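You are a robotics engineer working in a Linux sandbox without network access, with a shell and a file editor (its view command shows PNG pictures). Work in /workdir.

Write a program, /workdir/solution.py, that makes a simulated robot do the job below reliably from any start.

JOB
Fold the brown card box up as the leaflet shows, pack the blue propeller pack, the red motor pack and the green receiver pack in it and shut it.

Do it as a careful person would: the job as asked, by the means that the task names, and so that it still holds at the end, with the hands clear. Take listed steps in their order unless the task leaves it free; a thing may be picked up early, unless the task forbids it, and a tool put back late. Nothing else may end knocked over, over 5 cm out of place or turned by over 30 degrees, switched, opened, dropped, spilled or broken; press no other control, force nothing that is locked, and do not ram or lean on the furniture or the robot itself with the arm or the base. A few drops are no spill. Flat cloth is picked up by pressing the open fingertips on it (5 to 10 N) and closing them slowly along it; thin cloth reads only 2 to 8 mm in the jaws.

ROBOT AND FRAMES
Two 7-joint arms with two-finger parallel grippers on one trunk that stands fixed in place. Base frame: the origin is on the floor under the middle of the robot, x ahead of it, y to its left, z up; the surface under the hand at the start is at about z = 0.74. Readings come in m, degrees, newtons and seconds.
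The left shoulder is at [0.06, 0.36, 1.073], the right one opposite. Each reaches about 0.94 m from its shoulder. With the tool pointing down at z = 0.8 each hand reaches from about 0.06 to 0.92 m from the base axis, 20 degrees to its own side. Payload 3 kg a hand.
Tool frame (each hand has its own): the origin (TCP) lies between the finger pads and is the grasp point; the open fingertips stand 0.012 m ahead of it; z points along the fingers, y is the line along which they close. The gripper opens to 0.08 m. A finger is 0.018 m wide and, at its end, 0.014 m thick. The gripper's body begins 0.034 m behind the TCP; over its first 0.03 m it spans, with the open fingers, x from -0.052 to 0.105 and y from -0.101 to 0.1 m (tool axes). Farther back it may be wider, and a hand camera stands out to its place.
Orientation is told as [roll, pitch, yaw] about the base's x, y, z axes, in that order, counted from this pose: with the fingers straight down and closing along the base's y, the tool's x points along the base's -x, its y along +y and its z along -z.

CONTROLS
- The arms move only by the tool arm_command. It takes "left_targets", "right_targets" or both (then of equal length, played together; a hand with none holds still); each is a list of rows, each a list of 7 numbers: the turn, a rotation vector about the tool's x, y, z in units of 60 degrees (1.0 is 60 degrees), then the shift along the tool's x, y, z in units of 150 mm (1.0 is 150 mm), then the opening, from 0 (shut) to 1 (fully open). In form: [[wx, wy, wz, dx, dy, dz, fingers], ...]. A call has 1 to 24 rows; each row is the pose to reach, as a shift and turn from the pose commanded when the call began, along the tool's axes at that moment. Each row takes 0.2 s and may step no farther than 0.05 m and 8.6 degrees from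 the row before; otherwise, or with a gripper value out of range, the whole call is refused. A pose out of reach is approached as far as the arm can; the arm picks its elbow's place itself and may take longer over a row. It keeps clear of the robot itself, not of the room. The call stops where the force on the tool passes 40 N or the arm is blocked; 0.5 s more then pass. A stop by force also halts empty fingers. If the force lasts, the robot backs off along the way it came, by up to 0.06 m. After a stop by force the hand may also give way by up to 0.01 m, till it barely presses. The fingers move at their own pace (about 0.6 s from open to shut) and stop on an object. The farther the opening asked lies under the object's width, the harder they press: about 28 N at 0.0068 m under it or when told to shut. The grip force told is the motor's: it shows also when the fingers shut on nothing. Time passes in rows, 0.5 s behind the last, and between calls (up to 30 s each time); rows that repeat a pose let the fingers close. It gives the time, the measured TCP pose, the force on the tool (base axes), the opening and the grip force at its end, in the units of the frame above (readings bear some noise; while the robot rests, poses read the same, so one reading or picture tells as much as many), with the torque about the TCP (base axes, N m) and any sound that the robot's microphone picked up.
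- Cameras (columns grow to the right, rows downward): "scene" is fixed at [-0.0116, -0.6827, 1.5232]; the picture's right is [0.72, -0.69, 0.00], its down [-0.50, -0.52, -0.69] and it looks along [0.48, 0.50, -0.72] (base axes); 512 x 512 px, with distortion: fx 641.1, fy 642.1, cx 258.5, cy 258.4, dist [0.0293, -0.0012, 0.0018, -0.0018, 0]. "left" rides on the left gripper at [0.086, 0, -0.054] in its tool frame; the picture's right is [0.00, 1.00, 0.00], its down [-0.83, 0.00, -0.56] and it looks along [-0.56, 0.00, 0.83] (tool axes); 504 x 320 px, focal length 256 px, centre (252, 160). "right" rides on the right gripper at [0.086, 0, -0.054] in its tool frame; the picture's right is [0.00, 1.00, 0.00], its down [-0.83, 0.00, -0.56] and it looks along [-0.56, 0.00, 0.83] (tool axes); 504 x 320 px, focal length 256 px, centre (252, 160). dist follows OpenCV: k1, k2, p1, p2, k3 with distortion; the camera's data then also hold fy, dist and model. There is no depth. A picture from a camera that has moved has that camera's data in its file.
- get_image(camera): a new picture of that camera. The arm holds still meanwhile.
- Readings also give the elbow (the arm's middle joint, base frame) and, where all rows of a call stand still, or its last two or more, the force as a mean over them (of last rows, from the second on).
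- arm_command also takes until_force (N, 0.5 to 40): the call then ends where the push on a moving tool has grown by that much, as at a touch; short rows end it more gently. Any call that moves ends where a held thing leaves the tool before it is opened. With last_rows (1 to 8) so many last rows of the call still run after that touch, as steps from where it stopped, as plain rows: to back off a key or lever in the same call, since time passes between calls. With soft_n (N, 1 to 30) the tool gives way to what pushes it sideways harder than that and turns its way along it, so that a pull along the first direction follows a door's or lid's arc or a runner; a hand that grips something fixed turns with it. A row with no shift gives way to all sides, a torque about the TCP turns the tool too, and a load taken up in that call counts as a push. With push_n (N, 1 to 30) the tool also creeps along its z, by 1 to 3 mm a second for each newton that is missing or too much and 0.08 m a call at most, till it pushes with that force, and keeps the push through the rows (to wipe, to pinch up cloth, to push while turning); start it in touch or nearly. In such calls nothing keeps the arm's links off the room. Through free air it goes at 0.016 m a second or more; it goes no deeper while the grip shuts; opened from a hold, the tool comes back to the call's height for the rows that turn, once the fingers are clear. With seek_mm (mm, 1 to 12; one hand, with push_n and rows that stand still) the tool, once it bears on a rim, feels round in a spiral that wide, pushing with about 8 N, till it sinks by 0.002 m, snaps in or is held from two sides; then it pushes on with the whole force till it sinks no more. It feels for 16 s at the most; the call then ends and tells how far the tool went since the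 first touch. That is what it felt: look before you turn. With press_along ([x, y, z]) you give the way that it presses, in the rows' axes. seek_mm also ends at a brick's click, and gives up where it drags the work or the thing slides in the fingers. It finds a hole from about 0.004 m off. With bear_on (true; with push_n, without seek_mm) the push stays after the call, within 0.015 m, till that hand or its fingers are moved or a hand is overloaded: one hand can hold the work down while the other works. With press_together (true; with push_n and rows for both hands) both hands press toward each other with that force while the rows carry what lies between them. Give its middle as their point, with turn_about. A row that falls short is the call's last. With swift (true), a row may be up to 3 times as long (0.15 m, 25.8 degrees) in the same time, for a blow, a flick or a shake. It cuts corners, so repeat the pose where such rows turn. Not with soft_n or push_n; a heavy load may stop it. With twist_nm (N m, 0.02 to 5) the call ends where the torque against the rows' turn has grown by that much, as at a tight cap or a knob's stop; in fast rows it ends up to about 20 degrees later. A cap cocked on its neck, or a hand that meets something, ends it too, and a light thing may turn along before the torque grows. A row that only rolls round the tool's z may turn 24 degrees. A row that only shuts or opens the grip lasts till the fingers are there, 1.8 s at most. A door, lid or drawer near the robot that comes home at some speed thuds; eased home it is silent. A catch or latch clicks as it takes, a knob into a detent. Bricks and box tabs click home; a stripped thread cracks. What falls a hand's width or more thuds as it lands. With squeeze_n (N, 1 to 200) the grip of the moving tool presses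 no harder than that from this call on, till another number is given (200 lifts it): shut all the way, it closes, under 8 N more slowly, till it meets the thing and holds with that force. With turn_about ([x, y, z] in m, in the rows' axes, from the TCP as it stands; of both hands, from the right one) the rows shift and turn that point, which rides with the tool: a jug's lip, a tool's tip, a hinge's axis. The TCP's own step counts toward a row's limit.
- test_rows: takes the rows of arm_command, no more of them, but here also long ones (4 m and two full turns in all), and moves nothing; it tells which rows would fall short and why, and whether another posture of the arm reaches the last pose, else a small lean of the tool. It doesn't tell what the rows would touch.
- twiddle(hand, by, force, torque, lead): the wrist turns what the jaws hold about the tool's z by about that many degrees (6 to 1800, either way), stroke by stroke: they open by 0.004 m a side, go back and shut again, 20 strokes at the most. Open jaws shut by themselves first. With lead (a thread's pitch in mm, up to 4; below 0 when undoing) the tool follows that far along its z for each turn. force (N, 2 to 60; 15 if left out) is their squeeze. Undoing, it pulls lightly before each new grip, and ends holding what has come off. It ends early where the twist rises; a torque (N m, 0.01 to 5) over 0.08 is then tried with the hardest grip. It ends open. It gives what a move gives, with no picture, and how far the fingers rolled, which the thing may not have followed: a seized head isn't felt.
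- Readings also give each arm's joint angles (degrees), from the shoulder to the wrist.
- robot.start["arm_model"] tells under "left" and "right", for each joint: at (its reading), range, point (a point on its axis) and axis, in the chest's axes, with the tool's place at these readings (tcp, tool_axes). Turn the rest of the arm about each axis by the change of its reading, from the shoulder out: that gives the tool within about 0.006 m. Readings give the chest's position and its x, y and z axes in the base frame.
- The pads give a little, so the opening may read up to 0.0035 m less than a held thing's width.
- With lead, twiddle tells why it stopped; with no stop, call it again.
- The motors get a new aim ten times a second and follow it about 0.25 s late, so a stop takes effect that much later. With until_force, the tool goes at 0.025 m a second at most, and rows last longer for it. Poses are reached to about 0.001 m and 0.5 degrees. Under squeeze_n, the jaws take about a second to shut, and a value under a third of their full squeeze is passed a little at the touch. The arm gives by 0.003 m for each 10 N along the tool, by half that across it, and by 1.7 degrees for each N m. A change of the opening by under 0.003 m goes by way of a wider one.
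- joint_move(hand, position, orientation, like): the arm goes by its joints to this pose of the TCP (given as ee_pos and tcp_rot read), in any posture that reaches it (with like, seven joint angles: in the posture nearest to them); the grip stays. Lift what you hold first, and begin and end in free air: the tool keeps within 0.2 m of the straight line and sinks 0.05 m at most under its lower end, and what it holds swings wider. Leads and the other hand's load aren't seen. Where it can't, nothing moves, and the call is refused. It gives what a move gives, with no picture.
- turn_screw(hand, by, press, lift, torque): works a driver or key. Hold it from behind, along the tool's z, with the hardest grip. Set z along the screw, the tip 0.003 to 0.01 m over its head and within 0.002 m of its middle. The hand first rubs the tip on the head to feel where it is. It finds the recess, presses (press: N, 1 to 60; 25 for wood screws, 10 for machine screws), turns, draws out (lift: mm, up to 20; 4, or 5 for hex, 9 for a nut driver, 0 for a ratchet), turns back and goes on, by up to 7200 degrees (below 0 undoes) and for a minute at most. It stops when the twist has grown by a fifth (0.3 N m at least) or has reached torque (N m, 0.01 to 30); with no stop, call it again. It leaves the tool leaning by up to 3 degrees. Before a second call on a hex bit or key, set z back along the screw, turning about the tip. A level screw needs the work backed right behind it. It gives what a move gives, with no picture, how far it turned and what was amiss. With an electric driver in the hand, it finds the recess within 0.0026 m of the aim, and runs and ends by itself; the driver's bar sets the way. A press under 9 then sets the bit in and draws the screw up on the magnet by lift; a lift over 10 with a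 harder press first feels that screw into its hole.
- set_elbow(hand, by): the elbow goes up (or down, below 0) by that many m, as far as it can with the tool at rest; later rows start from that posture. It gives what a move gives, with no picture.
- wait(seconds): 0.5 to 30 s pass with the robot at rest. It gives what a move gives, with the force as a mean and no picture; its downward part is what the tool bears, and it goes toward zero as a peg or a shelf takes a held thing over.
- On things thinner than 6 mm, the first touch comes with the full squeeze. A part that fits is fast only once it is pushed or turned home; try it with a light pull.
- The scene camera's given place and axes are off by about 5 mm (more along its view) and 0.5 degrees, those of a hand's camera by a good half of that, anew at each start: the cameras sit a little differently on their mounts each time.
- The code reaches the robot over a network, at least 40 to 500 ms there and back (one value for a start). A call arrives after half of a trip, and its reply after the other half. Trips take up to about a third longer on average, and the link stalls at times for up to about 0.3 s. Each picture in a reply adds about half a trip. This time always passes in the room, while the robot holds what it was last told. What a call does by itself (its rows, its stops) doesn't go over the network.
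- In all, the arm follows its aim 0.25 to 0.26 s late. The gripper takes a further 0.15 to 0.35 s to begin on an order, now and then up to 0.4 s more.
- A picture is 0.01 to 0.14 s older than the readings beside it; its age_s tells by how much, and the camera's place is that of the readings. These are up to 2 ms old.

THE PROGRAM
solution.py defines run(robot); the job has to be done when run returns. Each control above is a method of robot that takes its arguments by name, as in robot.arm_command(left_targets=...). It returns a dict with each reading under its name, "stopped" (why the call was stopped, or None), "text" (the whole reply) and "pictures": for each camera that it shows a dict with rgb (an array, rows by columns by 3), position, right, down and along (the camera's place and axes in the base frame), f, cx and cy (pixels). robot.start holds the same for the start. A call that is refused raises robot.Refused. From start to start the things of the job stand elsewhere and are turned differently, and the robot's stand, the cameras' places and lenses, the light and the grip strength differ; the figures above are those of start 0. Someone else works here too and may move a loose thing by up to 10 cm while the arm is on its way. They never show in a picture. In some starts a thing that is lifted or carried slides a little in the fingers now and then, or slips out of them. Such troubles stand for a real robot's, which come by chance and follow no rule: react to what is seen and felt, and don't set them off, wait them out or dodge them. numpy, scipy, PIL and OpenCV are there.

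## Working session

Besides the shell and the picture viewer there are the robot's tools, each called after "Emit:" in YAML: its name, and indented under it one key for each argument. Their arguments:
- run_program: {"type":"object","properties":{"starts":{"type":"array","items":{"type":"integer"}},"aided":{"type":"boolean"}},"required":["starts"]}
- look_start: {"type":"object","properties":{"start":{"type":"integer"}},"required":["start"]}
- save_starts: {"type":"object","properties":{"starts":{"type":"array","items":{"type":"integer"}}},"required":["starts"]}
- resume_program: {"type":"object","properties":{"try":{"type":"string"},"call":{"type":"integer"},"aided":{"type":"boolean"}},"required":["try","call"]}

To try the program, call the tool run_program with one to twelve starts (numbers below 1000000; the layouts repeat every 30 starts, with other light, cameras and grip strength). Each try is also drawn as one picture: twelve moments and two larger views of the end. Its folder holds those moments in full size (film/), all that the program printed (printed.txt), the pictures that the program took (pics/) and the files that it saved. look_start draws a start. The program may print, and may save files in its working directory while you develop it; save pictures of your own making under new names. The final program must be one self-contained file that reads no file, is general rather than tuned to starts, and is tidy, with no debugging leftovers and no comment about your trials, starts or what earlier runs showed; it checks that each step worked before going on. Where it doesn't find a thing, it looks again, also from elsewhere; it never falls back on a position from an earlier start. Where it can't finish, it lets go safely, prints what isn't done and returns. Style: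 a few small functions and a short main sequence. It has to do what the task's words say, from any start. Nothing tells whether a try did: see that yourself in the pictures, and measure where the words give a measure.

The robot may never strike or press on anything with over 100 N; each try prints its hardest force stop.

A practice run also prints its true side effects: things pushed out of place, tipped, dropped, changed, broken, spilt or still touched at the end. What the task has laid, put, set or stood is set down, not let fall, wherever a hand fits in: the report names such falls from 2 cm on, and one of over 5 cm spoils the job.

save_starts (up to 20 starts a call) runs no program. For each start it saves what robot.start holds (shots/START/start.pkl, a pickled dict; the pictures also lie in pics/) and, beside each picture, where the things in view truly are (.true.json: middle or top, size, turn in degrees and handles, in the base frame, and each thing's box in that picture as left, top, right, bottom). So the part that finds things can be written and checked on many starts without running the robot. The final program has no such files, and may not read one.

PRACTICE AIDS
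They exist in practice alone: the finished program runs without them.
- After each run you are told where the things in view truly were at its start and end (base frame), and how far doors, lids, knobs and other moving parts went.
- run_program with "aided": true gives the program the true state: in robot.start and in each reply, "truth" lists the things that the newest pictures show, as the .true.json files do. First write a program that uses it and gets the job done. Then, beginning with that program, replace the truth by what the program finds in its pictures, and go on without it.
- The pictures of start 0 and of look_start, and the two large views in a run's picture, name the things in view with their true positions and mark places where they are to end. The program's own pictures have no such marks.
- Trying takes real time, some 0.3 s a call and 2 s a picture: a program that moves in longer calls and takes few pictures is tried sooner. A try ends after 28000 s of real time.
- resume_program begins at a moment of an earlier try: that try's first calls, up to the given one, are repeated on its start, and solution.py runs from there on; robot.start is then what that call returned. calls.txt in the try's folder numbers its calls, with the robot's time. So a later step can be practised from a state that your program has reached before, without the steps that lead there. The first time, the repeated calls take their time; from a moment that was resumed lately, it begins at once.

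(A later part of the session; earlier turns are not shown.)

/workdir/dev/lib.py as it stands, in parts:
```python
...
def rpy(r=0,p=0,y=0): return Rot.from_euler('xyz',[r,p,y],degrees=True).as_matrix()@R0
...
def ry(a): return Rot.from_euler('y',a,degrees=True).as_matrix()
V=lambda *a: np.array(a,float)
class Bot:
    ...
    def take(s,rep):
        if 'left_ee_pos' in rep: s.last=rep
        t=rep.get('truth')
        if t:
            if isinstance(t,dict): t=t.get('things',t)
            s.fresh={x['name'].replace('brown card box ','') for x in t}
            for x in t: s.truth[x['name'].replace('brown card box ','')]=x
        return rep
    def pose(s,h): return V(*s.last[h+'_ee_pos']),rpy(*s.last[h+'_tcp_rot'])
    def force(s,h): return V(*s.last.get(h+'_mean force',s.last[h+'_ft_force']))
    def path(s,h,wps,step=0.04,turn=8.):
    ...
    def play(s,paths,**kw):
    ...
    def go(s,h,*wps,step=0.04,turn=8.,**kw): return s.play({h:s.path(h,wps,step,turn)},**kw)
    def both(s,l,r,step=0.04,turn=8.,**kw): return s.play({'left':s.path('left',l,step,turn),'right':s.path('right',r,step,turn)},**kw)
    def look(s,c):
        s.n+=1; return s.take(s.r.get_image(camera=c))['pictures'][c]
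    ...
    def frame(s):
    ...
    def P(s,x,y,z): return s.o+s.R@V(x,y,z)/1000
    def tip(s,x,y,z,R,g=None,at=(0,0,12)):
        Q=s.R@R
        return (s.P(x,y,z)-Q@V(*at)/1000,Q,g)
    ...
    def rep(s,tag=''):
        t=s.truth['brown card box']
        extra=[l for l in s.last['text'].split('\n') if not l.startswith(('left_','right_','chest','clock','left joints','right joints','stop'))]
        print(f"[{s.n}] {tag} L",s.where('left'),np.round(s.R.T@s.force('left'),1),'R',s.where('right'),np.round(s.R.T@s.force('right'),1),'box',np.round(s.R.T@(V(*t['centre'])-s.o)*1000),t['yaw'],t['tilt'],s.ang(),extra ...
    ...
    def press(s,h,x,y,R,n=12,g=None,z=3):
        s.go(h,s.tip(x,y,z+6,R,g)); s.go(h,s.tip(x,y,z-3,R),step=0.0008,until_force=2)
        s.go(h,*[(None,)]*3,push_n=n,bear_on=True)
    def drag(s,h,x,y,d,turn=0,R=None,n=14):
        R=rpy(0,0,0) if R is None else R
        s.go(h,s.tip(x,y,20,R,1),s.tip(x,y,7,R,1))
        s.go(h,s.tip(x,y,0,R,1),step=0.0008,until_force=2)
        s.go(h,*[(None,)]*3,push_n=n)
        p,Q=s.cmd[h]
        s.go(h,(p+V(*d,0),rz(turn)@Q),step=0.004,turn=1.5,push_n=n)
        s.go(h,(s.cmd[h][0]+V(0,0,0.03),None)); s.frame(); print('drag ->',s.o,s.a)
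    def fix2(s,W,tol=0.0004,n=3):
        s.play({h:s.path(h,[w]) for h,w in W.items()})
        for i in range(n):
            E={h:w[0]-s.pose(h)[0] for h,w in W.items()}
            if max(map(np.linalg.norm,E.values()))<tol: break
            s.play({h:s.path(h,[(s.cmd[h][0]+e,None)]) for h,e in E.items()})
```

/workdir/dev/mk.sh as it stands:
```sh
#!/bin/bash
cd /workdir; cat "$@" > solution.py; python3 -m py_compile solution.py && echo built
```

```bash
cd /workdir; cat > dev/e17.py <<'E'
def run(robot):
    b=Bot(robot)
    b.look('scene'); b.look('right'); b.frame(); print(b.o,b.a); b.rep('start')
    assert b.truth['right side']['now']>50
    RR=rpy(0,0,0); y=-10
    H=[(None,)]*2
    T=lambda s,x,z:b.tip(s*x,y,z,RR,0,(s*9,0,12))
    for x,z in((92,38),(84,36),(78,34),(73,34)):
        b.both([T(1,x,z)]+H,[T(-1,x,z)]+H,step=0.002); b.rep(f'in {x}')
    b.both([T(1,115,34)]+H,[T(-1,115,34)]+H,step=0.008); b.rep('rel')
    up=lambda h,d:(b.cmd[h][0]+V(0,0,d),None)
    b.both([up('left',.08)],[up('right',.08)])
    b.go('left',(V(0.45,0.2,0.95),rpy(0,0,0)))
    RR=rpy(0,0,90); y=0
    def at(a,r=30,g=0,up=0):
        assert a>=54
        q=np.radians(a); return b.tip(-71.5-r*np.cos(q),y,1.5+up+r*np.sin(q),ry(a-90)@RR,g)
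    def to(a,g=0,up=0):
        nonlocal cur
        b.go('right',*[at(x,g=g,up=up) for x in np.linspace(cur,a,int(abs(a-cur)/6)+2)[1:]],*H); cur=a
        log(a)
    def log(a):
        F=b.force('right'); T=V(*b.last['right_wrist_torque']); M=b.R.T@(T+np.cross(b.pose('right')[0]-b.P(-71.5,y,1.5),F))
        print(a,b.truth['right side']['now'],b.truth['brown card box']['tilt'],np.round(b.R.T@F,1),'M %.3f'%M[1],b.last['clock'],b.last['right_gripper_width'])
        assert not b.last['stopped']
    cur=62
    b.go('right',at(cur,100,0.5)); b.look('right'); b.look('scene'); b.frame()
    b.go('right',at(cur,g=0.5),step=0.02); log('down'); b.go('right',at(cur,up=3),*H,*H); log('pinch'); b.frame()
    for a in(65,75,85,95,105,115,125,115,105,95,85,75,65,55,65,75,85): to(a,up=3)
    for A in (110,126):
        to(A,up=3); to(A-12,up=3); b.go('right',at(cur,g=0.6),*H,*H); log('open'); to(85,0.8); b.frame(); r=max(55,b.truth['right side']['now']); to(r,0.8); b.go('right',at(cur,up=2),*H,*H)
    b.go('right',at(cur,g=0.8),*H,*H)
    for k in range(2): b.take(robot.wait(seconds=10)); log('wait')
E
dev/mk.sh dev/lib.py dev/e17.py
```

```text
built
```

Emit:
resume_program:
  try: "runs/016_start0"
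  call: 27
  aided: true

```text
start 0: the program ran to its end; ended at 144 s after 46 calls; force stops 0; side effects: none; picture: runs/020_start0/film.png
truly, at the start (base frame, m): brown card box middle [0.48, -0.162, 0.741], turned -178.0 degrees; blue propeller pack middle [0.34, 0.184, 0.749], turned -122.0 degrees; brown card box inside top [0.48, -0.164, 0.743], turned -178.0 degrees; red motor pack middle [0.422, 0.145, 0.75], turned 77.0 degrees; green receiver pack middle [0.606, 0.153, 0.748], turned 20.0 degrees; box leaflet middle [0.699, -0.17, 0.873], turned -90.0 degrees; brown card box left side middle [0.577, -0.159, 0.741], turned to -0.0 degrees (shut 90.0, open 0.0); brown card box left back ear middle [0.581, -0.27, 0.741], turned to 0.0 degrees (shut 90.0, open 0.0); brown card box back wall middle [0.484, -0.274, 0.741], turned to -0.0 degrees (shut 90.0, open 0.0); brown card box left front ear middle [0.573, -0.046, 0.741], turned to -0.0 degrees (shut 90.0, open 0.0); brown card box inner wall middle [0.473, 0.007, 0.741], turned to 0.0 degrees (shut 90.0, open 0.0); brown card box front wall middle [0.476, -0.05, 0.741], turned to -0.0 degrees (shut 90.0, open 0.0); brown card box right side middle [0.383, -0.166, 0.741], turned to -0.0 degrees (shut 90.0, open 0.0); brown card box wall top middle [0.475, -0.021, 0.741], turned to -0.0 degrees (shut 90.0, open 0.0); brown card box right back ear middle [0.387, -0.277, 0.741], turned to 0.0 degrees (shut 90.0, open 0.0); brown card box left lid wing middle [0.575, -0.382, 0.741], turned to 0.0 degrees (shut 90.0, open 0.0)
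truly, at the end (base frame, m): brown card box middle [0.473, -0.173, 0.742], turned -174.0 degrees; brown card box inside top [0.473, -0.175, 0.743], turned -174.0 degrees; red motor pack middle [0.422, 0.145, 0.75], turned 77.0 degrees; green receiver pack middle [0.606, 0.153, 0.748], turned 20.0 degrees; brown card box right side middle [0.378, -0.183, 0.751], turned to 21.5 degrees (shut 90.0, open 0.0); brown card box right front ear middle [0.367, -0.071, 0.751], turned to 0.0 degrees (shut 90.0, open 0.0); brown card box right back ear middle [0.389, -0.294, 0.751], turned to 0.1 degrees (shut 90.0, open 0.0); brown card box front wall middle [0.462, -0.062, 0.742], turned to -0.0 degrees (shut 90.0, open 0.0); brown card box back wall middle [0.484, -0.285, 0.741], turned to 0.0 degrees (shut 90.0, open 0.0); brown card box wall top middle [0.459, -0.033, 0.742], turned to 0.0 degrees (shut 90.0, open 0.0); brown card box inner wall middle [0.456, -0.005, 0.742], turned to 0.0 degrees (shut 90.0, open 0.0); brown card box left side middle [0.565, -0.164, 0.755], turned to 32.2 degrees (shut 90.0, open 0.0); brown card box right lid wing middle [0.408, -0.403, 0.742], turned to 0.9 degrees (shut 90.0, open 0.0); brown card box left front ear middle [0.554, -0.052, 0.755], turned to -0.0 degrees (shut 90.0, open 0.0); brown card box left back ear middle [0.576, -0.276, 0.755], turned to 0.1 degrees (shut 90.0, open 0.0); brown card box lid middle [0.494, -0.392, 0.741], turned to -0.0 degrees (shut 90.0, open 0.0)
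truly, parts that move: brown card box left side turns from 90 (shut) to 0 (open) degrees: -0 at the start, -0 to 61.9 on the way, 32.2 at the end; brown card box left back ear turns from 90 (shut) to 0 (open) degrees: 0 at the start, 0 to 0.1 on the way, 0.1 at the end; brown card box back wall turns from 90 (shut) to 0 (open) degrees: -0 at the start, -0 to 4.2 on the way, 0 at the end; brown card box left front ear turns from 90 (shut) to 0 (open) degrees: -0 at the start, -0 to -0 on the way, -0 at the end; brown card box inner wall turns from 90 (shut) to 0 (open) degrees: 0 at the start, 0 to 0 on the way, 0 at the end; brown card box front wall turns from 90 (shut) to 0 (open) degrees: -0 at the start, -0 to 0.1 on the way, -0 at the end; brown card box right side turns from 90 (shut) to 0 (open) degrees: -0 at the start, -0 to 56.8 on the way, 21.5 at the end; brown card box wall top turns from 90 (shut) to 0 (open) degrees: -0 at the start, -0 to -0 on the way, 0 at the end
[ 0.4593 -0.1594  0.74  ] 2.7080817546631124
[2] start L [105.7  -9.7  40.2] [6.7 0.2 3.8] R [-108.3  -10.1   43.9] [-13.1  -1.   13.3] box [-0.  0.  1.] -177.0 0 ls=62 rs=57 
[3] in 92 L [ 96.4 -10.6  34.5] [ 0.1 -0.1  0.2] R [-99.2 -11.2  36.1] [-0.1 -0.3  0.1] box [-25.  -5.   2.] -173.0 0 ls=42 rs=28 
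[4] in 84 L [ 88.2 -10.6  32.4] [-0.   0.3  0. ] R [-90.2 -10.1  34.6] [ 0.   0.4 -0.2] box [-34.  -7.   1.] -172.0 0 ls=35 rs=28 
[5] in 78 L [ 82.8 -11.   30.2] [ 0.3  0.2 -0. ] R [-85.1  -9.8  32. ] [-0.1 -0.2  0.1] box [-37.  -7.   1.] -171.0 0 ls=32 rs=28 
[6] in 73 L [78.7 -9.4 30.4] [ 3.3 -0.6 -0.6] R [-80.8 -10.2  32.3] [-3.1  0.4  0.6] box [-38.  -8.   1.] -171.0 0 ls=32 rs=28 
[7] rel L [118.9 -10.9  29.6] [ 0.4  0.1 -0.2] R [-121.9   -9.9   32.7] [-0.2 -0.1  0.3] box [-38.  -8.   1.] -171.0 0 ls=32 rs=28 
down 16.1 8 [-0.9  0.2  1.5] M 0.057 66.1 0.0403
pinch 21.5 0 [-0.  -0.2 -0.1] M 0.025 67.9 0.0001
65 21.5 0 [0.1 0.2 0.1] M 0.024 69.3 0.0001
75 21.5 0 [0.2 0.3 0.2] M 0.021 70.8 0.0001
85 21.5 0 [ 0.3 -0.2  0.1] M 0.007 72.4 0.0001
95 21.5 0 [ 0.3 -0.  -0. ] M 0.022 74.0 0.0001
105 21.5 0 [-0.2 -0.  -0.1] M 0.016 75.5 0.0001
115 21.5 0 [ 0.2 -0.3  0. ] M 0.026 77.1 0.0001
125 21.5 0 [ 0.1  0.1 -0.1] M 0.060 78.7 0.0001
115 21.5 0 [0.4 0.2 0.3] M 0.027 80.2 0.0001
105 21.5 0 [-0.2  0.1  0.4] M 0.010 81.8 0.0001
95 21.5 0 [ 0.  0. -0.] M 0.022 83.3 0.0001
85 21.5 0 [-0.2 -0.   0. ] M -0.006 84.9 0.0001
75 21.5 0 [-0.2 -0.2 -0.2] M 0.003 86.6 0.0001
65 21.5 0 [-0.3 -0.1 -0.1] M -0.011 88.1 0.0001
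55 21.5 0 [ 0.5 -0.2 -0.2] M -0.008 89.7 0.0001
65 21.5 0 [0.1 0.  0.3] M 0.058 91.2 0.0001
75 21.5 0 [ 0.  -0.   0.2] M 0.008 92.8 0.0001
85 21.5 0 [ 0.2 -0.4 -0.3] M 0.054 94.5 0.0001
110 21.5 0 [-0.1  0.  -0.3] M 0.017 96.7 0.0001
98 21.5 0 [ 0.  -0.2  0.1] M -0.011 98.4 0.0001
open 21.5 0 [-0.1 -0.1 -0.1] M 0.013 100.2 0.0478
85 21.5 0 [-0.2  0.   0.2] M -0.052 101.9 0.0643
55 15.1 14 [-0.  -1.7  6.6] M 0.343 104.6 0.0633
126 21.5 0 [-0.4  0.1 -0.2] M -0.010 110.3 0.0003
114 21.5 0 [0.3 0.2 0.2] M 0.010 112.0 0.0003
open 21.5 0 [-0.2 -0.3 -0.2] M -0.064 113.8 0.0476
85 21.5 0 [-0.4 -0.3  0. ] M -0.008 116.0 0.0636
55 15.0 14 [ 0.3 -0.7  4.6] M 0.241 118.8 0.0633
wait 21.5 0 [ 2.4 -0.2  5.5] M 0.328 133.0 0.0631
wait 21.5 0 [ 2.4 -0.1  5.6] M 0.265 143.8 0.0631
```

```bash
cd /workdir; cat >> dev/lib.py <<'E'
H=[(None,)]*2
SG={'left':1,'right':-1}
def up(b,h,d): return (b.cmd[h][0]+V(0,0,d),None)
def place(b):
    b.frame(); foot=b.truth['box leaflet']['centre'][0]-0.0965
    b.go('right',b.tip(0,0,200,rpy(0,0,0)))
    for k in range(4):
        b.look('right'); b.frame()
        d=foot-0.178-b.o[0]; print('place',b.o,b.a,d)
        if abs(d)<0.005 and abs(b.a)<2.5: break
        b.drag('right',0,-30,(d*1.05,0),-b.a)
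        b.go('right',b.tip(0,0,200,rpy(0,0,0)))
def squeeze(b,z,n,y=0):
    RR=rpy(0,0,0)
    T=lambda s,x,z:b.tip(s*x,y,z,RR,0,(s*9,0,12))
    b.fix2({h:T(s,126,z) for h,s in SG.items()}); b.rep('down')
    for k in range(16):
        d={h:b.R@V(-s*0.0012,0,0)+V(0,0,0.6*(0.74+z/1000-b.pose(h)[0][2]+0.012)) for h,s in SG.items()}
        b.play({h:b.path(h,[(b.cmd[h][0]+d[h],None)]+H) for h in d})
        if (b.R.T@(b.force('left')-b.force('right')))[0]/2>n: break
    b.rep(f'in {k}')
def sides(b,y=0):
    RR=rpy(0,0,0)
    T=lambda s,x,z:b.tip(s*x,y,z,RR,0,(s*9,0,12))
    b.go('right',T(-1,128,60))
    b.go('left',b.tip(100,200,120,RR,0),T(1,128,60))
    b.both([T(1,128,5)],[T(-1,128,5)])
    squeeze(b,1.1,23)
    P={h:b.cmd[h] for h in b.cmd}
    def arc(h,a,a0=0,c=0):
        r=np.radians(a); r0=np.radians(a0); s=SG[h]
        return (P[h][0]+b.R@V(-s*(51*(np.cos(r0)-np.cos(r))-c),0,51*(np.sin(r)-np.sin(r0)))/1000,P[h][1])
    for A in (np.arange(1.5,10,1.5),np.arange(11,20,2),np.arange(21,31,2)):
        b.both([arc('left',a) for a in A]+H,[arc('right',a) for a in A]+H); b.rep(f'{A[-1]}')
    b.both([T(1,128,14),T(1,128,4)],[T(-1,128,14),T(-1,128,4)],step=0.005); b.rep('released')
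    squeeze(b,2.5,14)
    P={h:b.cmd[h] for h in b.cmd}
    for A in (np.arange(12,25,2),np.arange(26,39,2)):
        b.both([arc('left',a,10) for a in A]+H,[arc('right',a,10) for a in A]+H); b.rep(f'{A[-1]}')
    for x in(100,90,80,72):
        b.both([T(1,x,30)]+H,[T(-1,x,30)]+H,step=0.003); b.rep(f'in {x}')
    for x in(78,85,92,100,108,115):
        b.both([T(1,x,30)]+H,[T(-1,x,30)]+H,step=0.003); b.rep(f'out {x}')
E
cat > dev/e18.py <<'E'
def run(robot):
    b=Bot(robot)
    place(b)
    sides(b)
    b.both([up(b,'left',.08)],[up(b,'right',.08)])
    b.go('left',(V(0.45,0.2,0.95),rpy(0,0,0)))
    b.look('scene'); b.rep('end')
E
dev/mk.sh dev/lib.py dev/e18.py
```

```text
built
```

Emit:
run_program:
  starts: [0]
  aided: true

```text
start 0: the program ran to its end; ended at 106 s after 68 calls; force stops 1, the hardest at 40 N; side effects: none; picture: runs/021_start0/film.png
truly, at the start (base frame, m): brown card box middle [0.48, -0.162, 0.741], turned -178.0 degrees; blue propeller pack middle [0.34, 0.184, 0.749], turned -122.0 degrees; brown card box inside top [0.48, -0.164, 0.743], turned -178.0 degrees; red motor pack middle [0.422, 0.145, 0.75], turned 77.0 degrees; green receiver pack middle [0.606, 0.153, 0.748], turned 20.0 degrees; box leaflet middle [0.699, -0.17, 0.873], turned -90.0 degrees; brown card box left side middle [0.577, -0.159, 0.741], turned to -0.0 degrees (shut 90.0, open 0.0); brown card box left back ear middle [0.581, -0.27, 0.741], turned to 0.0 degrees (shut 90.0, open 0.0); brown card box back wall middle [0.484, -0.274, 0.741], turned to -0.0 degrees (shut 90.0, open 0.0); brown card box left front ear middle [0.573, -0.046, 0.741], turned to -0.0 degrees (shut 90.0, open 0.0); brown card box inner wall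 middle [0.473, 0.007, 0.741], turned to 0.0 degrees (shut 90.0, open 0.0); brown card box front wall middle [0.476, -0.05, 0.741], turned to -0.0 degrees (shut 90.0, open 0.0); brown card box right side middle [0.383, -0.166, 0.741], turned to -0.0 degrees (shut 90.0, open 0.0); brown card box wall top middle [0.475, -0.021, 0.741], turned to -0.0 degrees (shut 90.0, open 0.0); brown card box right back ear middle [0.387, -0.277, 0.741], turned to 0.0 degrees (shut 90.0, open 0.0); brown card box left lid wing middle [0.575, -0.382, 0.741], turned to 0.0 degrees (shut 90.0, open 0.0)
truly, at the end (base frame, m): brown card box middle [0.444, -0.162, 0.741], turned -179.0 degrees; brown card box inside top [0.444, -0.164, 0.743], turned -179.0 degrees; red motor pack middle [0.422, 0.145, 0.75], turned 77.0 degrees; green receiver pack middle [0.606, 0.153, 0.748], turned 20.0 degrees; brown card box right side middle [0.349, -0.164, 0.751], turned to 21.6 degrees (shut 90.0, open 0.0); brown card box right front ear middle [0.347, -0.051, 0.751], turned to 0.1 degrees (shut 90.0, open 0.0); brown card box right back ear middle [0.351, -0.276, 0.751], turned to 0.8 degrees (shut 90.0, open 0.0); brown card box front wall middle [0.442, -0.05, 0.742], turned to 0.0 degrees (shut 90.0, open 0.0); brown card box back wall middle [0.446, -0.274, 0.741], turned to -0.0 degrees (shut 90.0, open 0.0); brown card box wall top middle [0.441, -0.021, 0.742], turned to -0.0 degrees (shut 90.0, open 0.0); brown card box left side middle [0.522, -0.161, 0.766], turned to 74.3 degrees (shut 90.0, open 0.0); brown card box inner wall middle [0.441, 0.008, 0.742], turned to -0.0 degrees (shut 90.0, open 0.0); brown card box right lid wing middle [0.361, -0.386, 0.742], turned to 0.1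 degrees (shut 90.0, open 0.0); brown card box left front ear middle [0.521, -0.048, 0.766], turned to -1.3 degrees (shut 90.0, open 0.0); brown card box left back ear middle [0.525, -0.272, 0.766], turned to -1.4 degrees (shut 90.0, open 0.0); brown card box lid middle [0.448, -0.381, 0.741], turned to 0.0 degrees (shut 90.0, open 0.0)
truly, parts that move: brown card box left side turns from 90 (shut) to 0 (open) degrees: -0 at the start, -0 to 135.6 on the way, 74.3 at the end; brown card box left back ear turns from 90 (shut) to 0 (open) degrees: 0 at the start, -1.5 to 0.2 on the way, -1.4 at the end; brown card box back wall turns from 90 (shut) to 0 (open) degrees: -0 at the start, -1.3 to 1 on the way, -0 at the end; brown card box left front ear turns from 90 (shut) to 0 (open) degrees: -0 at the start, -1.5 to 0.1 on the way, -1.3 at the end; brown card box inner wall turns from 90 (shut) to 0 (open) degrees: 0 at the start, 0 to 0 on the way, -0 at the end; brown card box front wall turns from 90 (shut) to 0 (open) degrees: -0 at the start, -0 to 0.2 on the way, 0 at the end; brown card box right side turns from 90 (shut) to 0 (open) degrees: -0 at the start, -0 to 43.6 on the way, 21.6 at the end; brown card box wall top turns from 90 (shut) to 0 (open) degrees: -0 at the start, -0 to -0 on the way, -0 at the end
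x [2. 0. 8.] -178.0 0 ls=2 bw=-1 rs=1 
[37] 19 L [129.9   2.7  20. ] [22.8  1.   3.8] R [-125.9   -2.1   17. ] [-23.8  -0.3   2.8] box [2. 0. 1.] -178.0 0 ls=22 rs=19 
[38] 29 L [124.8   2.3  30.6] [18.9  2.   7.9] R [-119.8   -1.    27.4] [-20.1  -2.1   7.6] box [3. 0. 1.] -179.0 0 ls=35 rs=34 
[39] released L [137.2   0.2   4.2] [-0.2 -0.8 -0.7] R [-139.9    0.9   -0.4] [0.1 0.2 0.3] box [ 1. -1.  2.] -179.0 0 ls=15 rs=14 
[43] down L [134.3  -0.6   1.6] [ 0.2 -0.5 -0.1] R [-134.8   -0.5    3. ] [-0.8  0.9 -0.1] box [ 1. -1.  2.] -179.0 0 ls=15 rs=14 
[53] in 9 L [130.1   0.3   4.1] [14.6 -0.9  3.5] R [-129.    -0.9    2. ] [-14.3   0.1   3.1] box [ 1. -1.  1.] -179.0 0 ls=17 rs=13 
[54] 24 L [125.6   0.9  15.9] [12.8  1.1  3.7] R [-124.7   -1.3   13.7] [-13.3   1.5   3.2] box [ 1. -1.  1.] -179.0 0 ls=31 rs=27 
[55] 38 L [118.3   0.5  25.8] [9.8 1.7 3.8] R [-117.5   -1.2   24.8] [-11.1  -0.7   3.8] box [ 1. -1.  1.] -179.0 0 ls=45 rs=42 
[56] in 100 L [112.7  -0.   31.8] [ 6.4 -0.6  2.2] R [-115.9   -0.5   24.9] [-8.4 -0.2  2.9] box [ 2. -1.  1.] -179.0 0 ls=56 rs=42 
[57] in 90 L [102.6   0.7  31. ] [ 3.9 -0.1  2.2] R [-104.6   -0.9   24.1] [-5.   0.2  1.2] box [13. -1.  1.] -179.0 0 ls=82 rs=43 
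[58] in 80 L [91.4  0.2 31.3] [ 4.8 -0.2  1.3] R [-95.4  -0.5  24.3] [-5.4  0.3  0.8] box [22. -1.  1.] -179.0 0 ls=114 rs=44 
[59] in 72 L [83.6  0.4 31.3] [ 5.1 -0.5  1.7] R [-86.9  -0.8  23.5] [-5.1  0.1  0.1] box [32. -1.  1.] -179.0 0 ls=136 lbe=-1 lfe=-1 rs=43 
[60] out 78 L [87.7  0.8 30.7] [1.9 0.5 2.6] R [-91.   -0.7  24.3] [-1.9 -0.5 -0.6] box [32. -1.  4.] -179.0 2 ls=134 lbe=-2 lfe=-2 rs=33 
[61] out 85 L [94.7 -0.1 30.2] [ 2.1 -0.3  1.1] R [-97.6  -0.8  24.5] [-2.1 -0.1 -0.4] box [26. -1.  5.] -179.0 3 ls=118 lbe=-1 bw=1 lfe=-1 rs=31 
[62] out 92 L [102.    0.1  29.9] [ 0.9 -0.2  0.2] R [-104.5   -0.6   24.6] [-0.9  0.1 -0.4] box [20. -1.  6.] -179.0 3 ls=94 lbe=-1 lfe=-1 rs=27 
[63] out 100 L [109.8   0.2  30.1] [0.2 0.1 0.1] R [-112.7   -0.    25. ] [-0.1 -0.   0. ] box [16. -1.  1.] -179.0 0 ls=77 lbe=-1 lfe=-1 rs=22 
[64] out 108 L [118.3  -0.4  29.7] [-0.1 -0.   0. ] R [-120.5    0.2   24.5] [0.2 0.  0.1] box [16. -1.  1.] -179.0 0 ls=74 lbe=-1 lfe=-1 rs=22 
[65] out 115 L [125.1   0.2  29.4] [ 0. -0. -0.] R [-128.2   -0.4   25.2] [-0.1 -0.1  0.2] box [16. -1.  1.] -179.0 0 ls=74 lbe=-1 lfe=-1 rs=22 
[68] end L [ 27.2 360.1 196.3] [-0.5 -0.5 -0.5] R [-128.3    1.5  105.8] [ 0.7 -1.3  0.6] box [16. -1.  1.] -179.0 0 ls=74 lbe=-1 lfe=-1 rs=22
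```

```bash
cd /workdir; head -20 runs/021_start0/printed.txt
```

```text
place [ 0.4798 -0.1624  0.74  ] 1.9959372193773675 -0.05529815612506572
drag -> [ 0.4347 -0.1616  0.74  ] 1.3847834987832073
place [ 0.4347 -0.1616  0.74  ] 1.392954855220438 -0.010223753730640772
  stop: row 6 (right hand): the force on the tool passed its limit at 40
drag -> [ 0.4279 -0.1613  0.74  ] 0.7874868943260367
place [ 0.4278 -0.1612  0.74  ] 0.7313621003037838 -0.003292515896699655
[23] down L [135.    0.4   2.1] [-0.4  0.2 -0.4] R [-134.3    0.1    1.6] [0.6 0.2 0.2] box [0. 0. 1.] -179.0 0  
[35] in 11 L [132.8   3.7   1.1] [25.2  0.2  0.3] R [-129.1   -2.     0.7] [-24.7  -0.3   0.9] box [2. 0. 2.] -178.0 0  
[36] 9.0 L [133.    4.    9.6] [26.9  0.3 -0.1] R [-128.6   -2.8    8.3] [-27.4  -0.2  -0.3] box [2. 0. 8.] -178.0 0 ls=2 bw=-1 rs=1 
[37] 19 L [129.9   2.7  20. ] [22.8  1.   3.8] R [-125.9   -2.1   17. ] [-23.8  -0.3   2.8] box [2. 0. 1.] -178.0 0 ls=22 rs=19 
[38] 29 L [124.8   2.3  30.6] [18.9  2.   7.9] R [-119.8   -1.    27.4] [-20.1  -2.1   7.6] box [3. 0. 1.] -179.0 0 ls=35 rs=34 
[39] released L [137.2   0.2   4.2] [-0.2 -0.8 -0.7] R [-139.9    0.9   -0.4] [0.1 0.2 0.3] box [ 1. -1.  2.] -179.0 0 ls=15 rs=14 
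[43] down L [134.3  -0.6   1.6] [ 0.2 -0.5 -0.1] R [-134.8   -0.5    3. ] [-0.8  0.9 -0.1] box [ 1. -1.  2.] -179.0 0 ls=15 rs=14 
[53] in 9 L [130.1   0.3   4.1] [14.6 -0.9  3.5] R [-129.    -0.9    2. ] [-14.3   0.1   3.1] box [ 1. -1.  1.] -179.0 0 ls=17 rs=13 
[54] 24 L [125.6   0.9  15.9] [12.8  1.1  3.7] R [-124.7   -1.3   13.7] [-13.3   1.5   3.2] box [ 1. -1.  1.] -179.0 0 ls=31 rs=27 
[55] 38 L [118.3   0.5  25.8] [9.8 1.7 3.8] R [-117.5   -1.2   24.8] [-11.1  -0.7   3.8] box [ 1. -1.  1.] -179.0 0 ls=45 rs=42 
[56] in 100 L [112.7  -0.   31.8] [ 6.4 -0.6  2.2] R [-115.9   -0.5   24.9] [-8.4 -0.2  2.9] box [ 2. -1.  1.] -179.0 0 ls=56 rs=42 
[57] in 90 L [102.6   0.7  31. ] [ 3.9 -0.1  2.2] R [-104.6   -0.9   24.1] [-5.   0.2  1.2] box [13. -1.  1.] -179.0 0 ls=82 rs=43 
[58] in 80 L [91.4  0.2 31.3] [ 4.8 -0.2  1.3] R [-95.4  -0.5  24.3] [-5.4  0.3  0.8] box [22. -1.  1.] -179.0 0 ls=114 rs=44 
[59] in 72 L [83.6  0.4 31.3] [ 5.1 -0.5  1.7] R [-86.9  -0.8  23.5] [-5.1  0.1  0.1] box [32. -1.  1.] -179.0 0 ls=136 lbe=-1 lfe=-1 rs=43 
```

```bash
cd /workdir; python3 - <<'E'
s=open('dev/lib.py').read()
s=s[:s.index('def squeeze(')]
s+='''
def T(b,h,x,z,lean=0,y=0):
    s=SG[h]; return b.tip(s*x,y,z,rpy(0,s*lean,0),0,(s*9,0,12))
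def squeeze(b,X,Z,n):
    b.fix2({h:T(b,h,X[h],Z[h]) for h in SG},tol=0.0008); b.rep('down')
    for k in range(16):
        f=(b.R.T@(b.force('left')-b.force('right')))[0]/2
        if f>n: break
        st=np.clip((n+2-f)/4000,0.0007,0.002)
        d={h:b.R@V(-s*st,0,0)+V(0,0,0.6*(0.74+Z[h]/1000-b.pose(h)[0][2]+0.012)) for h,s in SG.items()}
        b.play({h:b.path(h,[(b.cmd[h][0]+d[h],None)]+H) for h in d})
    b.rep(f'in {k}')
def arcs(b,A,n):
    W={}
    for h,(a0,a1) in A.items():
        p,Q=b.cmd[h]; r=np.radians(np.linspace(a0,a1,n+1))
        W[h]=b.path(h,[(p+b.R@V(-SG[h]*51*(np.cos(r[0])-np.cos(a)),0,51*(np.sin(a)-np.sin(r[0])))/1000,Q) for a in r[1:]]+H)
    b.play(W); b.rep(f'arc {A}')
def sides(b):
    L,R='left','right'
    b.go(R,T(b,R,128,60))
    b.go(L,b.tip(100,200,120,rpy(),0),T(b,L,128,60))
    b.both([T(b,L,128,5)],[T(b,R,128,5)])
    squeeze(b,{L:126,R:126},{L:1.1,R:1.1},23)
    arcs(b,{L:(0,28),R:(0,28)},16)
    b.both([T(b,L,128,14),T(b,L,128,4)],[T(b,R,128,14),T(b,R,128,5)],step=0.005); b.rep('released')
    squeeze(b,{L:124,R:124},{L:2.5,R:2.5},14)
    arcs(b,{L:(14,26),R:(14,44)},15)
    for x in(95,80,65,50,40):
        b.go(R,T(b,R,x,25),*H,step=0.004); b.rep(f'near {x}')
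    b.both([T(b,L,126,12),T(b,L,126,3)],[T(b,R,60,30),T(b,R,95,30)],step=0.008); b.rep('released')
    b.go(R,T(b,R,95,4),T(b,R,76,4),step=0.008)
    squeeze(b,{L:124,R:74},{L:3,R:4},12)
    arcs(b,{L:(18,44)},13)
    for x,l in((95,5),(80,15),(65,22),(50,25),(40,25)):
        b.go(L,T(b,L,x,25,l),*H,step=0.004,turn=3); b.rep(f'far {x}')
    b.take(b.r.wait(seconds=20)); b.rep('held')
    b.go(L,T(b,L,60,30,20),T(b,L,100,35,0),step=0.008); b.rep('released')
    b.go(R,T(b,R,95,4),step=0.008)
    b.both([up(b,L,.08)],[up(b,R,.08)]); b.rep('done')
'''
open('dev/lib.py','w').write(s)
E
cat > dev/e18.py <<'E'
def run(robot):
    b=Bot(robot)
    place(b)
    sides(b)
    b.go('left',(V(0.45,0.2,0.95),rpy(0,0,0)))
    b.look('scene'); b.rep('end')
E
dev/mk.sh dev/lib.py dev/e18.py; sed -n 1,30p runs/021_start0/calls.txt | tr '\n' ';'
```

```text
built
1 1.5 s arm_command;2 1.8 s get_image;3 3.9 s arm_command;4 6.0 s arm_command;5 7.4 s arm_command;6 11.1 s arm_command;7 12.1 s arm_command;8 13.8 s arm_command;9 14.1 s get_image;10 16.4 s arm_command;11 17.6 s arm_command;12 19.0 s arm_command;13 20.3 s arm_command;14 22.0 s arm_command;15 23.9 s arm_command;16 24.1 s get_image;17 26.0 s arm_command;18 29.1 s arm_command;19 31.1 s arm_command;20 32.0 s arm_command;21 33.1 s arm_command;22 34.1 s arm_command;23 35.0 s arm_command;24 36.4 s arm_command;25 37.7 s arm_command;26 39.1 s arm_command;27 40.5 s arm_command;28 41.8 s arm_command;29 43.1 s arm_command;30 44.5 s arm_command;
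```

Emit:
run_program:
  starts: [0]
  aided: true

```text
start 0: the program ran to its end; ended at 129 s after 65 calls; force stops 7, the hardest at 52 N; side effects: none; picture: runs/022_start0/film.png
truly, at the start (base frame, m): brown card box middle [0.48, -0.162, 0.741], turned -178.0 degrees; blue propeller pack middle [0.34, 0.184, 0.749], turned -122.0 degrees; brown card box inside top [0.48, -0.164, 0.743], turned -178.0 degrees; red motor pack middle [0.422, 0.145, 0.75], turned 77.0 degrees; green receiver pack middle [0.606, 0.153, 0.748], turned 20.0 degrees; box leaflet middle [0.699, -0.17, 0.873], turned -90.0 degrees; brown card box left side middle [0.577, -0.159, 0.741], turned to -0.0 degrees (shut 90.0, open 0.0); brown card box left back ear middle [0.581, -0.27, 0.741], turned to 0.0 degrees (shut 90.0, open 0.0); brown card box back wall middle [0.484, -0.274, 0.741], turned to -0.0 degrees (shut 90.0, open 0.0); brown card box left front ear middle [0.573, -0.046, 0.741], turned to -0.0 degrees (shut 90.0, open 0.0); brown card box inner wall middle [0.473, 0.007, 0.741], turned to 0.0 degrees (shut 90.0, open 0.0); brown card box front wall middle [0.476, -0.05, 0.741], turned to -0.0 degrees (shut 90.0, open 0.0); brown card box right side middle [0.383, -0.166, 0.741], turned to -0.0 degrees (shut 90.0, open 0.0); brown card box wall top middle [0.475, -0.021, 0.741], turned to -0.0 degrees (shut 90.0, open 0.0); brown card box right back ear middle [0.387, -0.277, 0.741], turned to 0.0 degrees (shut 90.0, open 0.0); brown card box left lid wing middle [0.575, -0.382, 0.741], turned to 0.0 degrees (shut 90.0, open 0.0)
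truly, at the end (base frame, m): brown card box middle [0.474, -0.16, 0.741], turned -179.0 degrees; brown card box inside top [0.474, -0.162, 0.743], turned -179.0 degrees; red motor pack middle [0.422, 0.145, 0.75], turned 77.0 degrees; green receiver pack middle [0.606, 0.153, 0.748], turned 20.0 degrees; brown card box right side middle [0.377, -0.162, 0.746], turned to 9.9 degrees (shut 90.0, open 0.0); brown card box right front ear middle [0.374, -0.05, 0.746], turned to 0.1 degrees (shut 90.0, open 0.0); brown card box right back ear middle [0.379, -0.274, 0.746], turned to 0.2 degrees (shut 90.0, open 0.0); brown card box front wall middle [0.471, -0.048, 0.742], turned to 0.2 degrees (shut 90.0, open 0.0); brown card box back wall middle [0.476, -0.272, 0.741], turned to -0.0 degrees (shut 90.0, open 0.0); brown card box wall top middle [0.47, -0.019, 0.742], turned to -0.1 degrees (shut 90.0, open 0.0); brown card box left side middle [0.547, -0.158, 0.767], turned to 86.3 degrees (shut 90.0, open 0.0); brown card box inner wall middle [0.47, 0.01, 0.742], turned to -0.1 degrees (shut 90.0, open 0.0); brown card box right lid wing middle [0.392, -0.384, 0.742], turned to 0.5 degrees (shut 90.0, open 0.0); brown card box left back ear middle [0.562, -0.267, 0.766], turned to -28.0 degrees (shut 90.0, open 0.0); brown card box left front ear middle [0.558, -0.049, 0.766], turned to -27.8 degrees (shut 90.0, open 0.0); brown card box lid middle [0.478, -0.379, 0.741], turned to -0.0 degrees (shut 90.0, open 0.0)
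truly, parts that move: brown card box left side turns from 90 (shut) to 0 (open) degrees: -0 at the start, -0 to 152 on the way, 86.3 at the end; brown card box left back ear turns from 90 (shut) to 0 (open) degrees: 0 at the start, -38.4 to 0.1 on the way, -28 at the end; brown card box back wall turns from 90 (shut) to 0 (open) degrees: -0 at the start, -0.3 to 0.1 on the way, -0 at the end; brown card box left front ear turns from 90 (shut) to 0 (open) degrees: -0 at the start, -38 to -0 on the way, -27.8 at the end; brown card box inner wall turns from 90 (shut) to 0 (open) degrees: 0 at the start, -0.1 to 0 on the way, -0.1 at the end; brown card box front wall turns from 90 (shut) to 0 (open) degrees: -0 at the start, -0 to 0.3 on the way, 0.2 at the end; brown card box right side turns from 90 (shut) to 0 (open) degrees: -0 at the start, -0 to 41.9 on the way, 9.9 at the end; brown card box wall top turns from 90 (shut) to 0 (open) degrees: -0 at the start, -0.1 to -0 on the way, -0.1 at the end
 as far as the arm can: row 7 (row 7: the arm would meet the other arm; short by 0.006 m and 0.0 degrees)']
[46] near 40 L [146.9   2.   33.4] [9.2 0.3 8.8] R [-79.6  -0.3  27.8] [-14.9  -0.1   8.1] box [40.  1.  1.] -178.0 0 ls=61 rs=40 ['right hand out of reach, approached as far as the arm can: row 1 (row 1: the arm would meet the other arm; short by 0.003 m and 0.0 degrees)']
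[47] released L [156.7   2.2  20.1] [ 0.3 -0.3  0.4] R [-99.3  -0.2  28.4] [ 0.3 -0.4  0.7] box [29.  2.  2.] -178.0 0 ls=28 rs=20 
  stop: row 7 (right hand): the force on the tool passed its limit at 40
  stop: row 2 (left hand): the force on the tool passed its limit at 52 
  stop: row 1 (left hand): the force on the tool passed its limit at 45 
  stop: row 1 (left hand): the force on the tool passed its limit at 48 
[52] down L [158.5   1.8  26.7] [ 2.9 -0.1  0.4] R [-93.3  -1.6   2.1] [-4.1 -0.9 -0.1] box [38.  2.  2.] -177.0 0 ls=42 rs=7 
[53] in 1 L [162.9   2.3  19.2] [15.4 -0.9  8.4] R [-93.8  -2.    2.5] [-11.4   0.4   2.2] box [37.  2.  1.] -177.0 0 ls=31 rs=7 
[54] arc {'left': (18, 44)} L [147.3   1.7  35.7] [8.8 0.1 7.2] R [-93.7  -2.1   2.8] [-11.2  -0.2   1.9] box [37.  2.  1.] -177.0 0 ls=57 rs=7 
[55] far 95 L [105.1  -0.   24.2] [ 5.7 -0.8  0.9] R [-91.7  -2.    3.1] [-6.8  0.4  1.5] box [39.  2.  1.] -177.0 0 ls=125 rs=8 
[56] far 80 L [92.4  0.7 24.4] [9.9 0.  2.3] R [-92.8  -2.    3. ] [-10.4   0.7   2.1] box [37.  2.  1.] -177.0 0 ls=138 lbe=-4 lfe=-4 rs=8 
[57] far 65 L [81.1  0.7 25.4] [16.3 -0.   5.5] R [-95.2  -2.1   2.5] [-15.5   0.7   2.6] box [35.  2.  1.] -177.0 0 ls=144 lbe=-14 lfe=-14 rs=7 
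[58] far 50 L [66.7 -0.1 27.8] [16.7  0.2 10.3] R [-95.7  -2.1   2.4] [-16.6   0.8   2.6] box [35.  1.  1.] -177.0 0 ls=149 lbe=-27 lfe=-26 rs=7 
[59] far 40 L [58.6 -0.1 28.4] [20.5 -0.2 11. ] R [-95.6  -2.2   2.4] [-16.8   0.9   2.5] box [35.  2.  1.] -177.0 0 ls=152 lbe=-38 lfe=-38 rs=7 
[59] held L [47.1 -0.6 20.7] [ 1.8 -0.1  1. ] R [-90.2  -1.6   3. ] [-2.   0.   0.3] box [42.  1.  1.] -178.0 0 ls=91 lbe=-28 lfe=-28 rs=10 
[60] released L [108.   -0.1  35.2] [-0.3  0.1 -0.1] R [-90.1  -1.5   3. ] [ 0.2 -0.1  0.2] box [45.  0.  1.] -179.0 0 ls=86 lbe=-28 lfe=-28 rs=10 
[62] done L [107.8   0.1 113.6] [ 0.4  0.6 -0.4] R [-103.8   -0.2   85. ] [-0.  -0.1 -0.4] box [45.  0.  1.] -179.0 0 ls=86 lbe=-28 lfe=-28 rs=10 
[64] end L [ 27.1 362.  197.9] [ 0.6 -0.1  0.4] R [-103.8    0.2   84.8] [ 0.1 -0.9 -0.4] box [45.  0.  1.] -179.0 0 ls=86 lbe=-28 lfe=-28 rs=10
```

```bash
cd /workdir; head -17 runs/022_start0/printed.txt | cut -c1-200
```

```text
place [ 0.4798 -0.1624  0.74  ] 1.9959372193773675 -0.05529815612506572
drag -> [ 0.4336 -0.1614  0.74  ] 1.0561720743529293
place [ 0.4336 -0.1614  0.74  ] 1.0803286544656032 -0.00909874150580181
  stop: row 6 (right hand): the force on the tool passed its limit at 40
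drag -> [ 0.4286 -0.1613  0.74  ] 0.9911860665896484
place [ 0.4286 -0.1612  0.74  ] 0.9808697107588387 -0.004058967224333798
[23] down L [135.    0.4   0.4] [-0.6  0.7 -0.6] R [-134.1    0.5    0.8] [ 1.  -0.7 -0.7] box [0. 0. 2.] -179.0 0  
[30] in 7 L [132.4   2.5   2.5] [22.8  0.3 -0.2] R [-129.3   -1.7    0.6] [-23.2   0.    3.7] box [1. 1. 2.] -178.0 0  
[31] arc {'left': (0, 28), 'right': (0, 28)} L [125.3   1.8  29.2] [18.9  2.1  6.7] R [-122.8   -1.2   24.7] [-23.3   0.6   6.7] box [2. 1. 1.] -178.0 0 ls=34 rs=28 
[32] released L [136.5   0.2   4.2] [-0.9 -0.9 -1. ] R [-140.6   -1.7   -1.2] [-0.1 -0.6 -0.6] box [1. 0. 1.] -179.0 0 ls=14 rs=11 
[34] down L [132.9   0.6   2.3] [ 1.   0.4 -0.2] R [-133.4   -0.1    2.4] [ 0.1 -0.3 -0.2] box [1. 0. 1.] -179.0 0 ls=14 rs=11 
[40] in 6 L [131.    0.4   4. ] [15.6 -1.1  3.8] R [-128.8    0.     2.3] [-14.   -0.    1.6] box [1. 0. 1.] -178.0 0 ls=15 rs=10 
[41] arc {'left': (14, 26), 'right': (14, 44)} L [127.9   0.7  13.9] [15.9  0.4  4.2] R [-117.    -0.1   27.2] [-16.6  -0.8   8.9] box [1. 0. 1.] -178.0 0 ls=27 rs=42 
[42] near 95 L [129.4   0.9  15.2] [19.  -0.2  6. ] R [-117.6   -0.9   22.4] [-27.7   1.7  16.6] box [4. 0. 1.] -178.0 0 ls=29 rs=37 
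  stop: row 2 (right hand): the force on the tool passed its limit at 40
[43] near 80 L [132.8   1.5  16.1] [7.  0.2 0.6] R [-118.3   -1.5   21.8] [-6.9  0.9  1.2] box [6. 0. 2.] -178.0 1 ls=26 rs=33 
  stop: row 10 (right hand): the force on the tool passed its limit at 4
```

View /workdir/runs/022_start0/film.png

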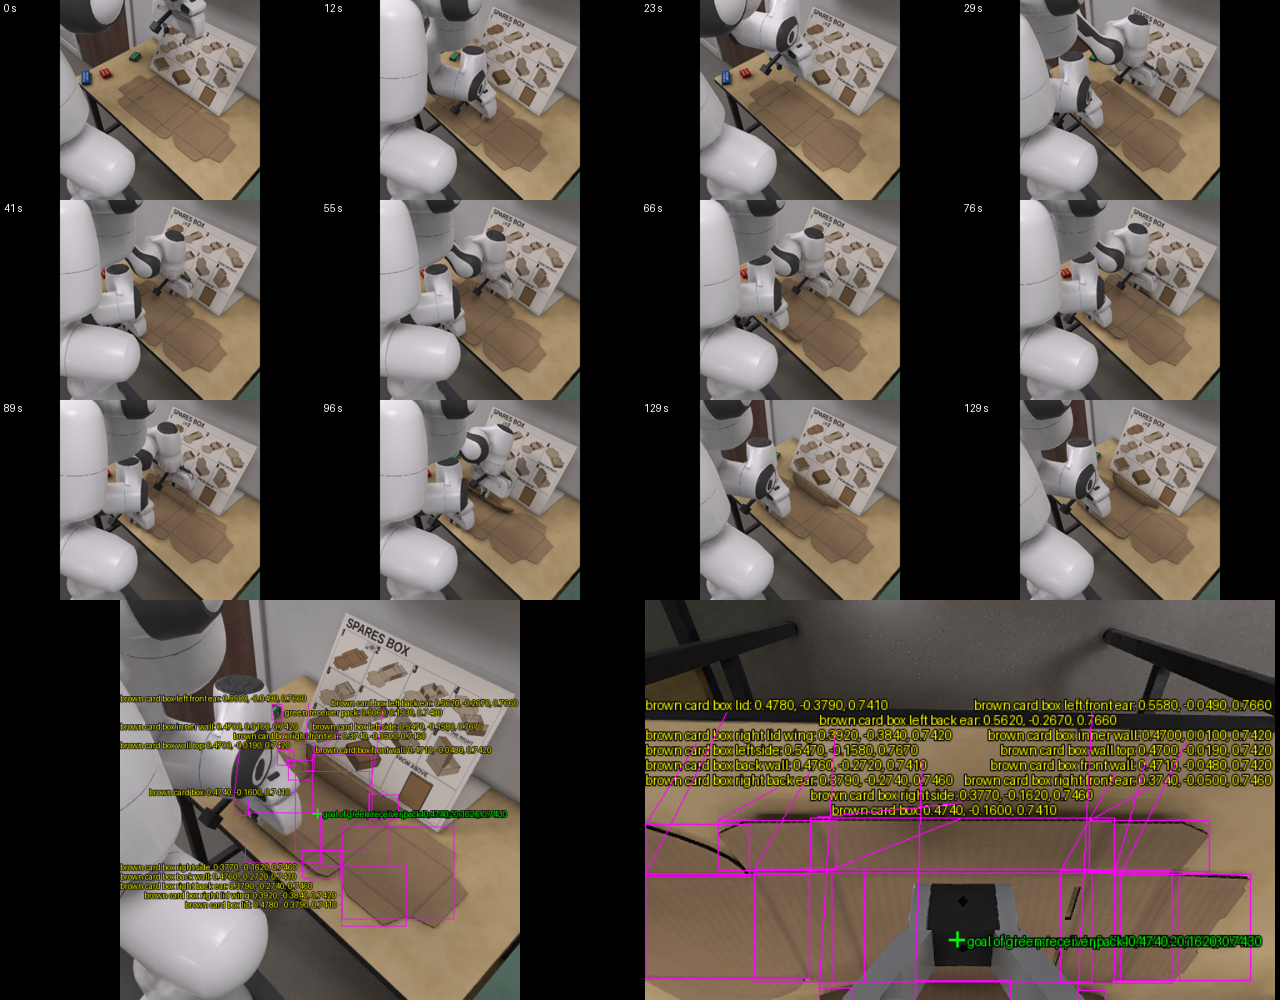

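```bash
cd /workdir; python3 - <<'E'
s=open('dev/lib.py').read()
s=s.replace("s.go(h,s.tip(x,y,20,R,1),s.tip(x,y,7,R,1))","s.go(h,s.tip(x,y,30,R,1)); s.go(h,s.tip(x,y,7,R,1),step=0.008)")
s=s.replace("s.go(h,s.tip(x,y,z+6,R,g)); s.go(h,s.tip(x,y,z-3,R)","s.go(h,s.tip(x,y,z+25,R,g)); s.go(h,s.tip(x,y,z+4,R,g),step=0.008); s.go(h,s.tip(x,y,z-4,R)")
s=s.replace("{np.round","{np.round").replace("if abs(d)<0.005 and","if abs(d)<0.007 and").replace("(d*1.05,0)","(d*1.17,0)")
s=s[:s.index('def sides(')]
s+='''
def sides(b):
    L,R='left','right'
    b.go(R,T(b,R,128,60))
    b.go(L,b.tip(100,200,120,rpy(),0),T(b,L,128,60))
    b.both([T(b,L,128,6)],[T(b,R,128,6)],step=0.015)
    squeeze(b,{L:126,R:126},{L:1.1,R:1.1},23)
    arcs(b,{L:(0,28),R:(0,28)},16)
    b.both([T(b,L,128,14),T(b,L,128,4)],[T(b,R,128,14),T(b,R,128,5)],step=0.005); b.rep('released')
    squeeze(b,{L:124,R:124},{L:2.5,R:2.5},13)
    arcs(b,{L:(13,24),R:(13,58)},20)
    for x,z in((85,37),(70,35),(56,30),(48,27)):
        b.go(R,T(b,R,x,z),*H,step=0.004); b.rep(f'near {x}')
    b.both([T(b,L,126,12),T(b,L,126,3)],[T(b,R,60,32),T(b,R,98,32)],step=0.008); b.rep('released')
    b.go(R,T(b,R,98,5),T(b,R,77,5),step=0.008)
    squeeze(b,{L:124,R:74},{L:3,R:4},11)
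    arcs(b,{L:(13,58)},20)
    for x,z,l in((85,37,10),(70,35,18),(56,30,24),(48,27,26)):
        b.go(L,T(b,L,x,z,l),*H,step=0.004,turn=3); b.rep(f'far {x}')
    b.take(b.r.wait(seconds=20)); b.rep('held')
    b.go(L,T(b,L,60,32,20),T(b,L,100,35,0),step=0.008); b.rep('released')
    b.go(R,T(b,R,95,4),step=0.008)
    b.both([up(b,L,.08)],[up(b,R,.08)]); b.rep('done')
'''
open('dev/lib.py','w').write(s)
E
dev/mk.sh dev/lib.py dev/e18.py
```

```text
built
```

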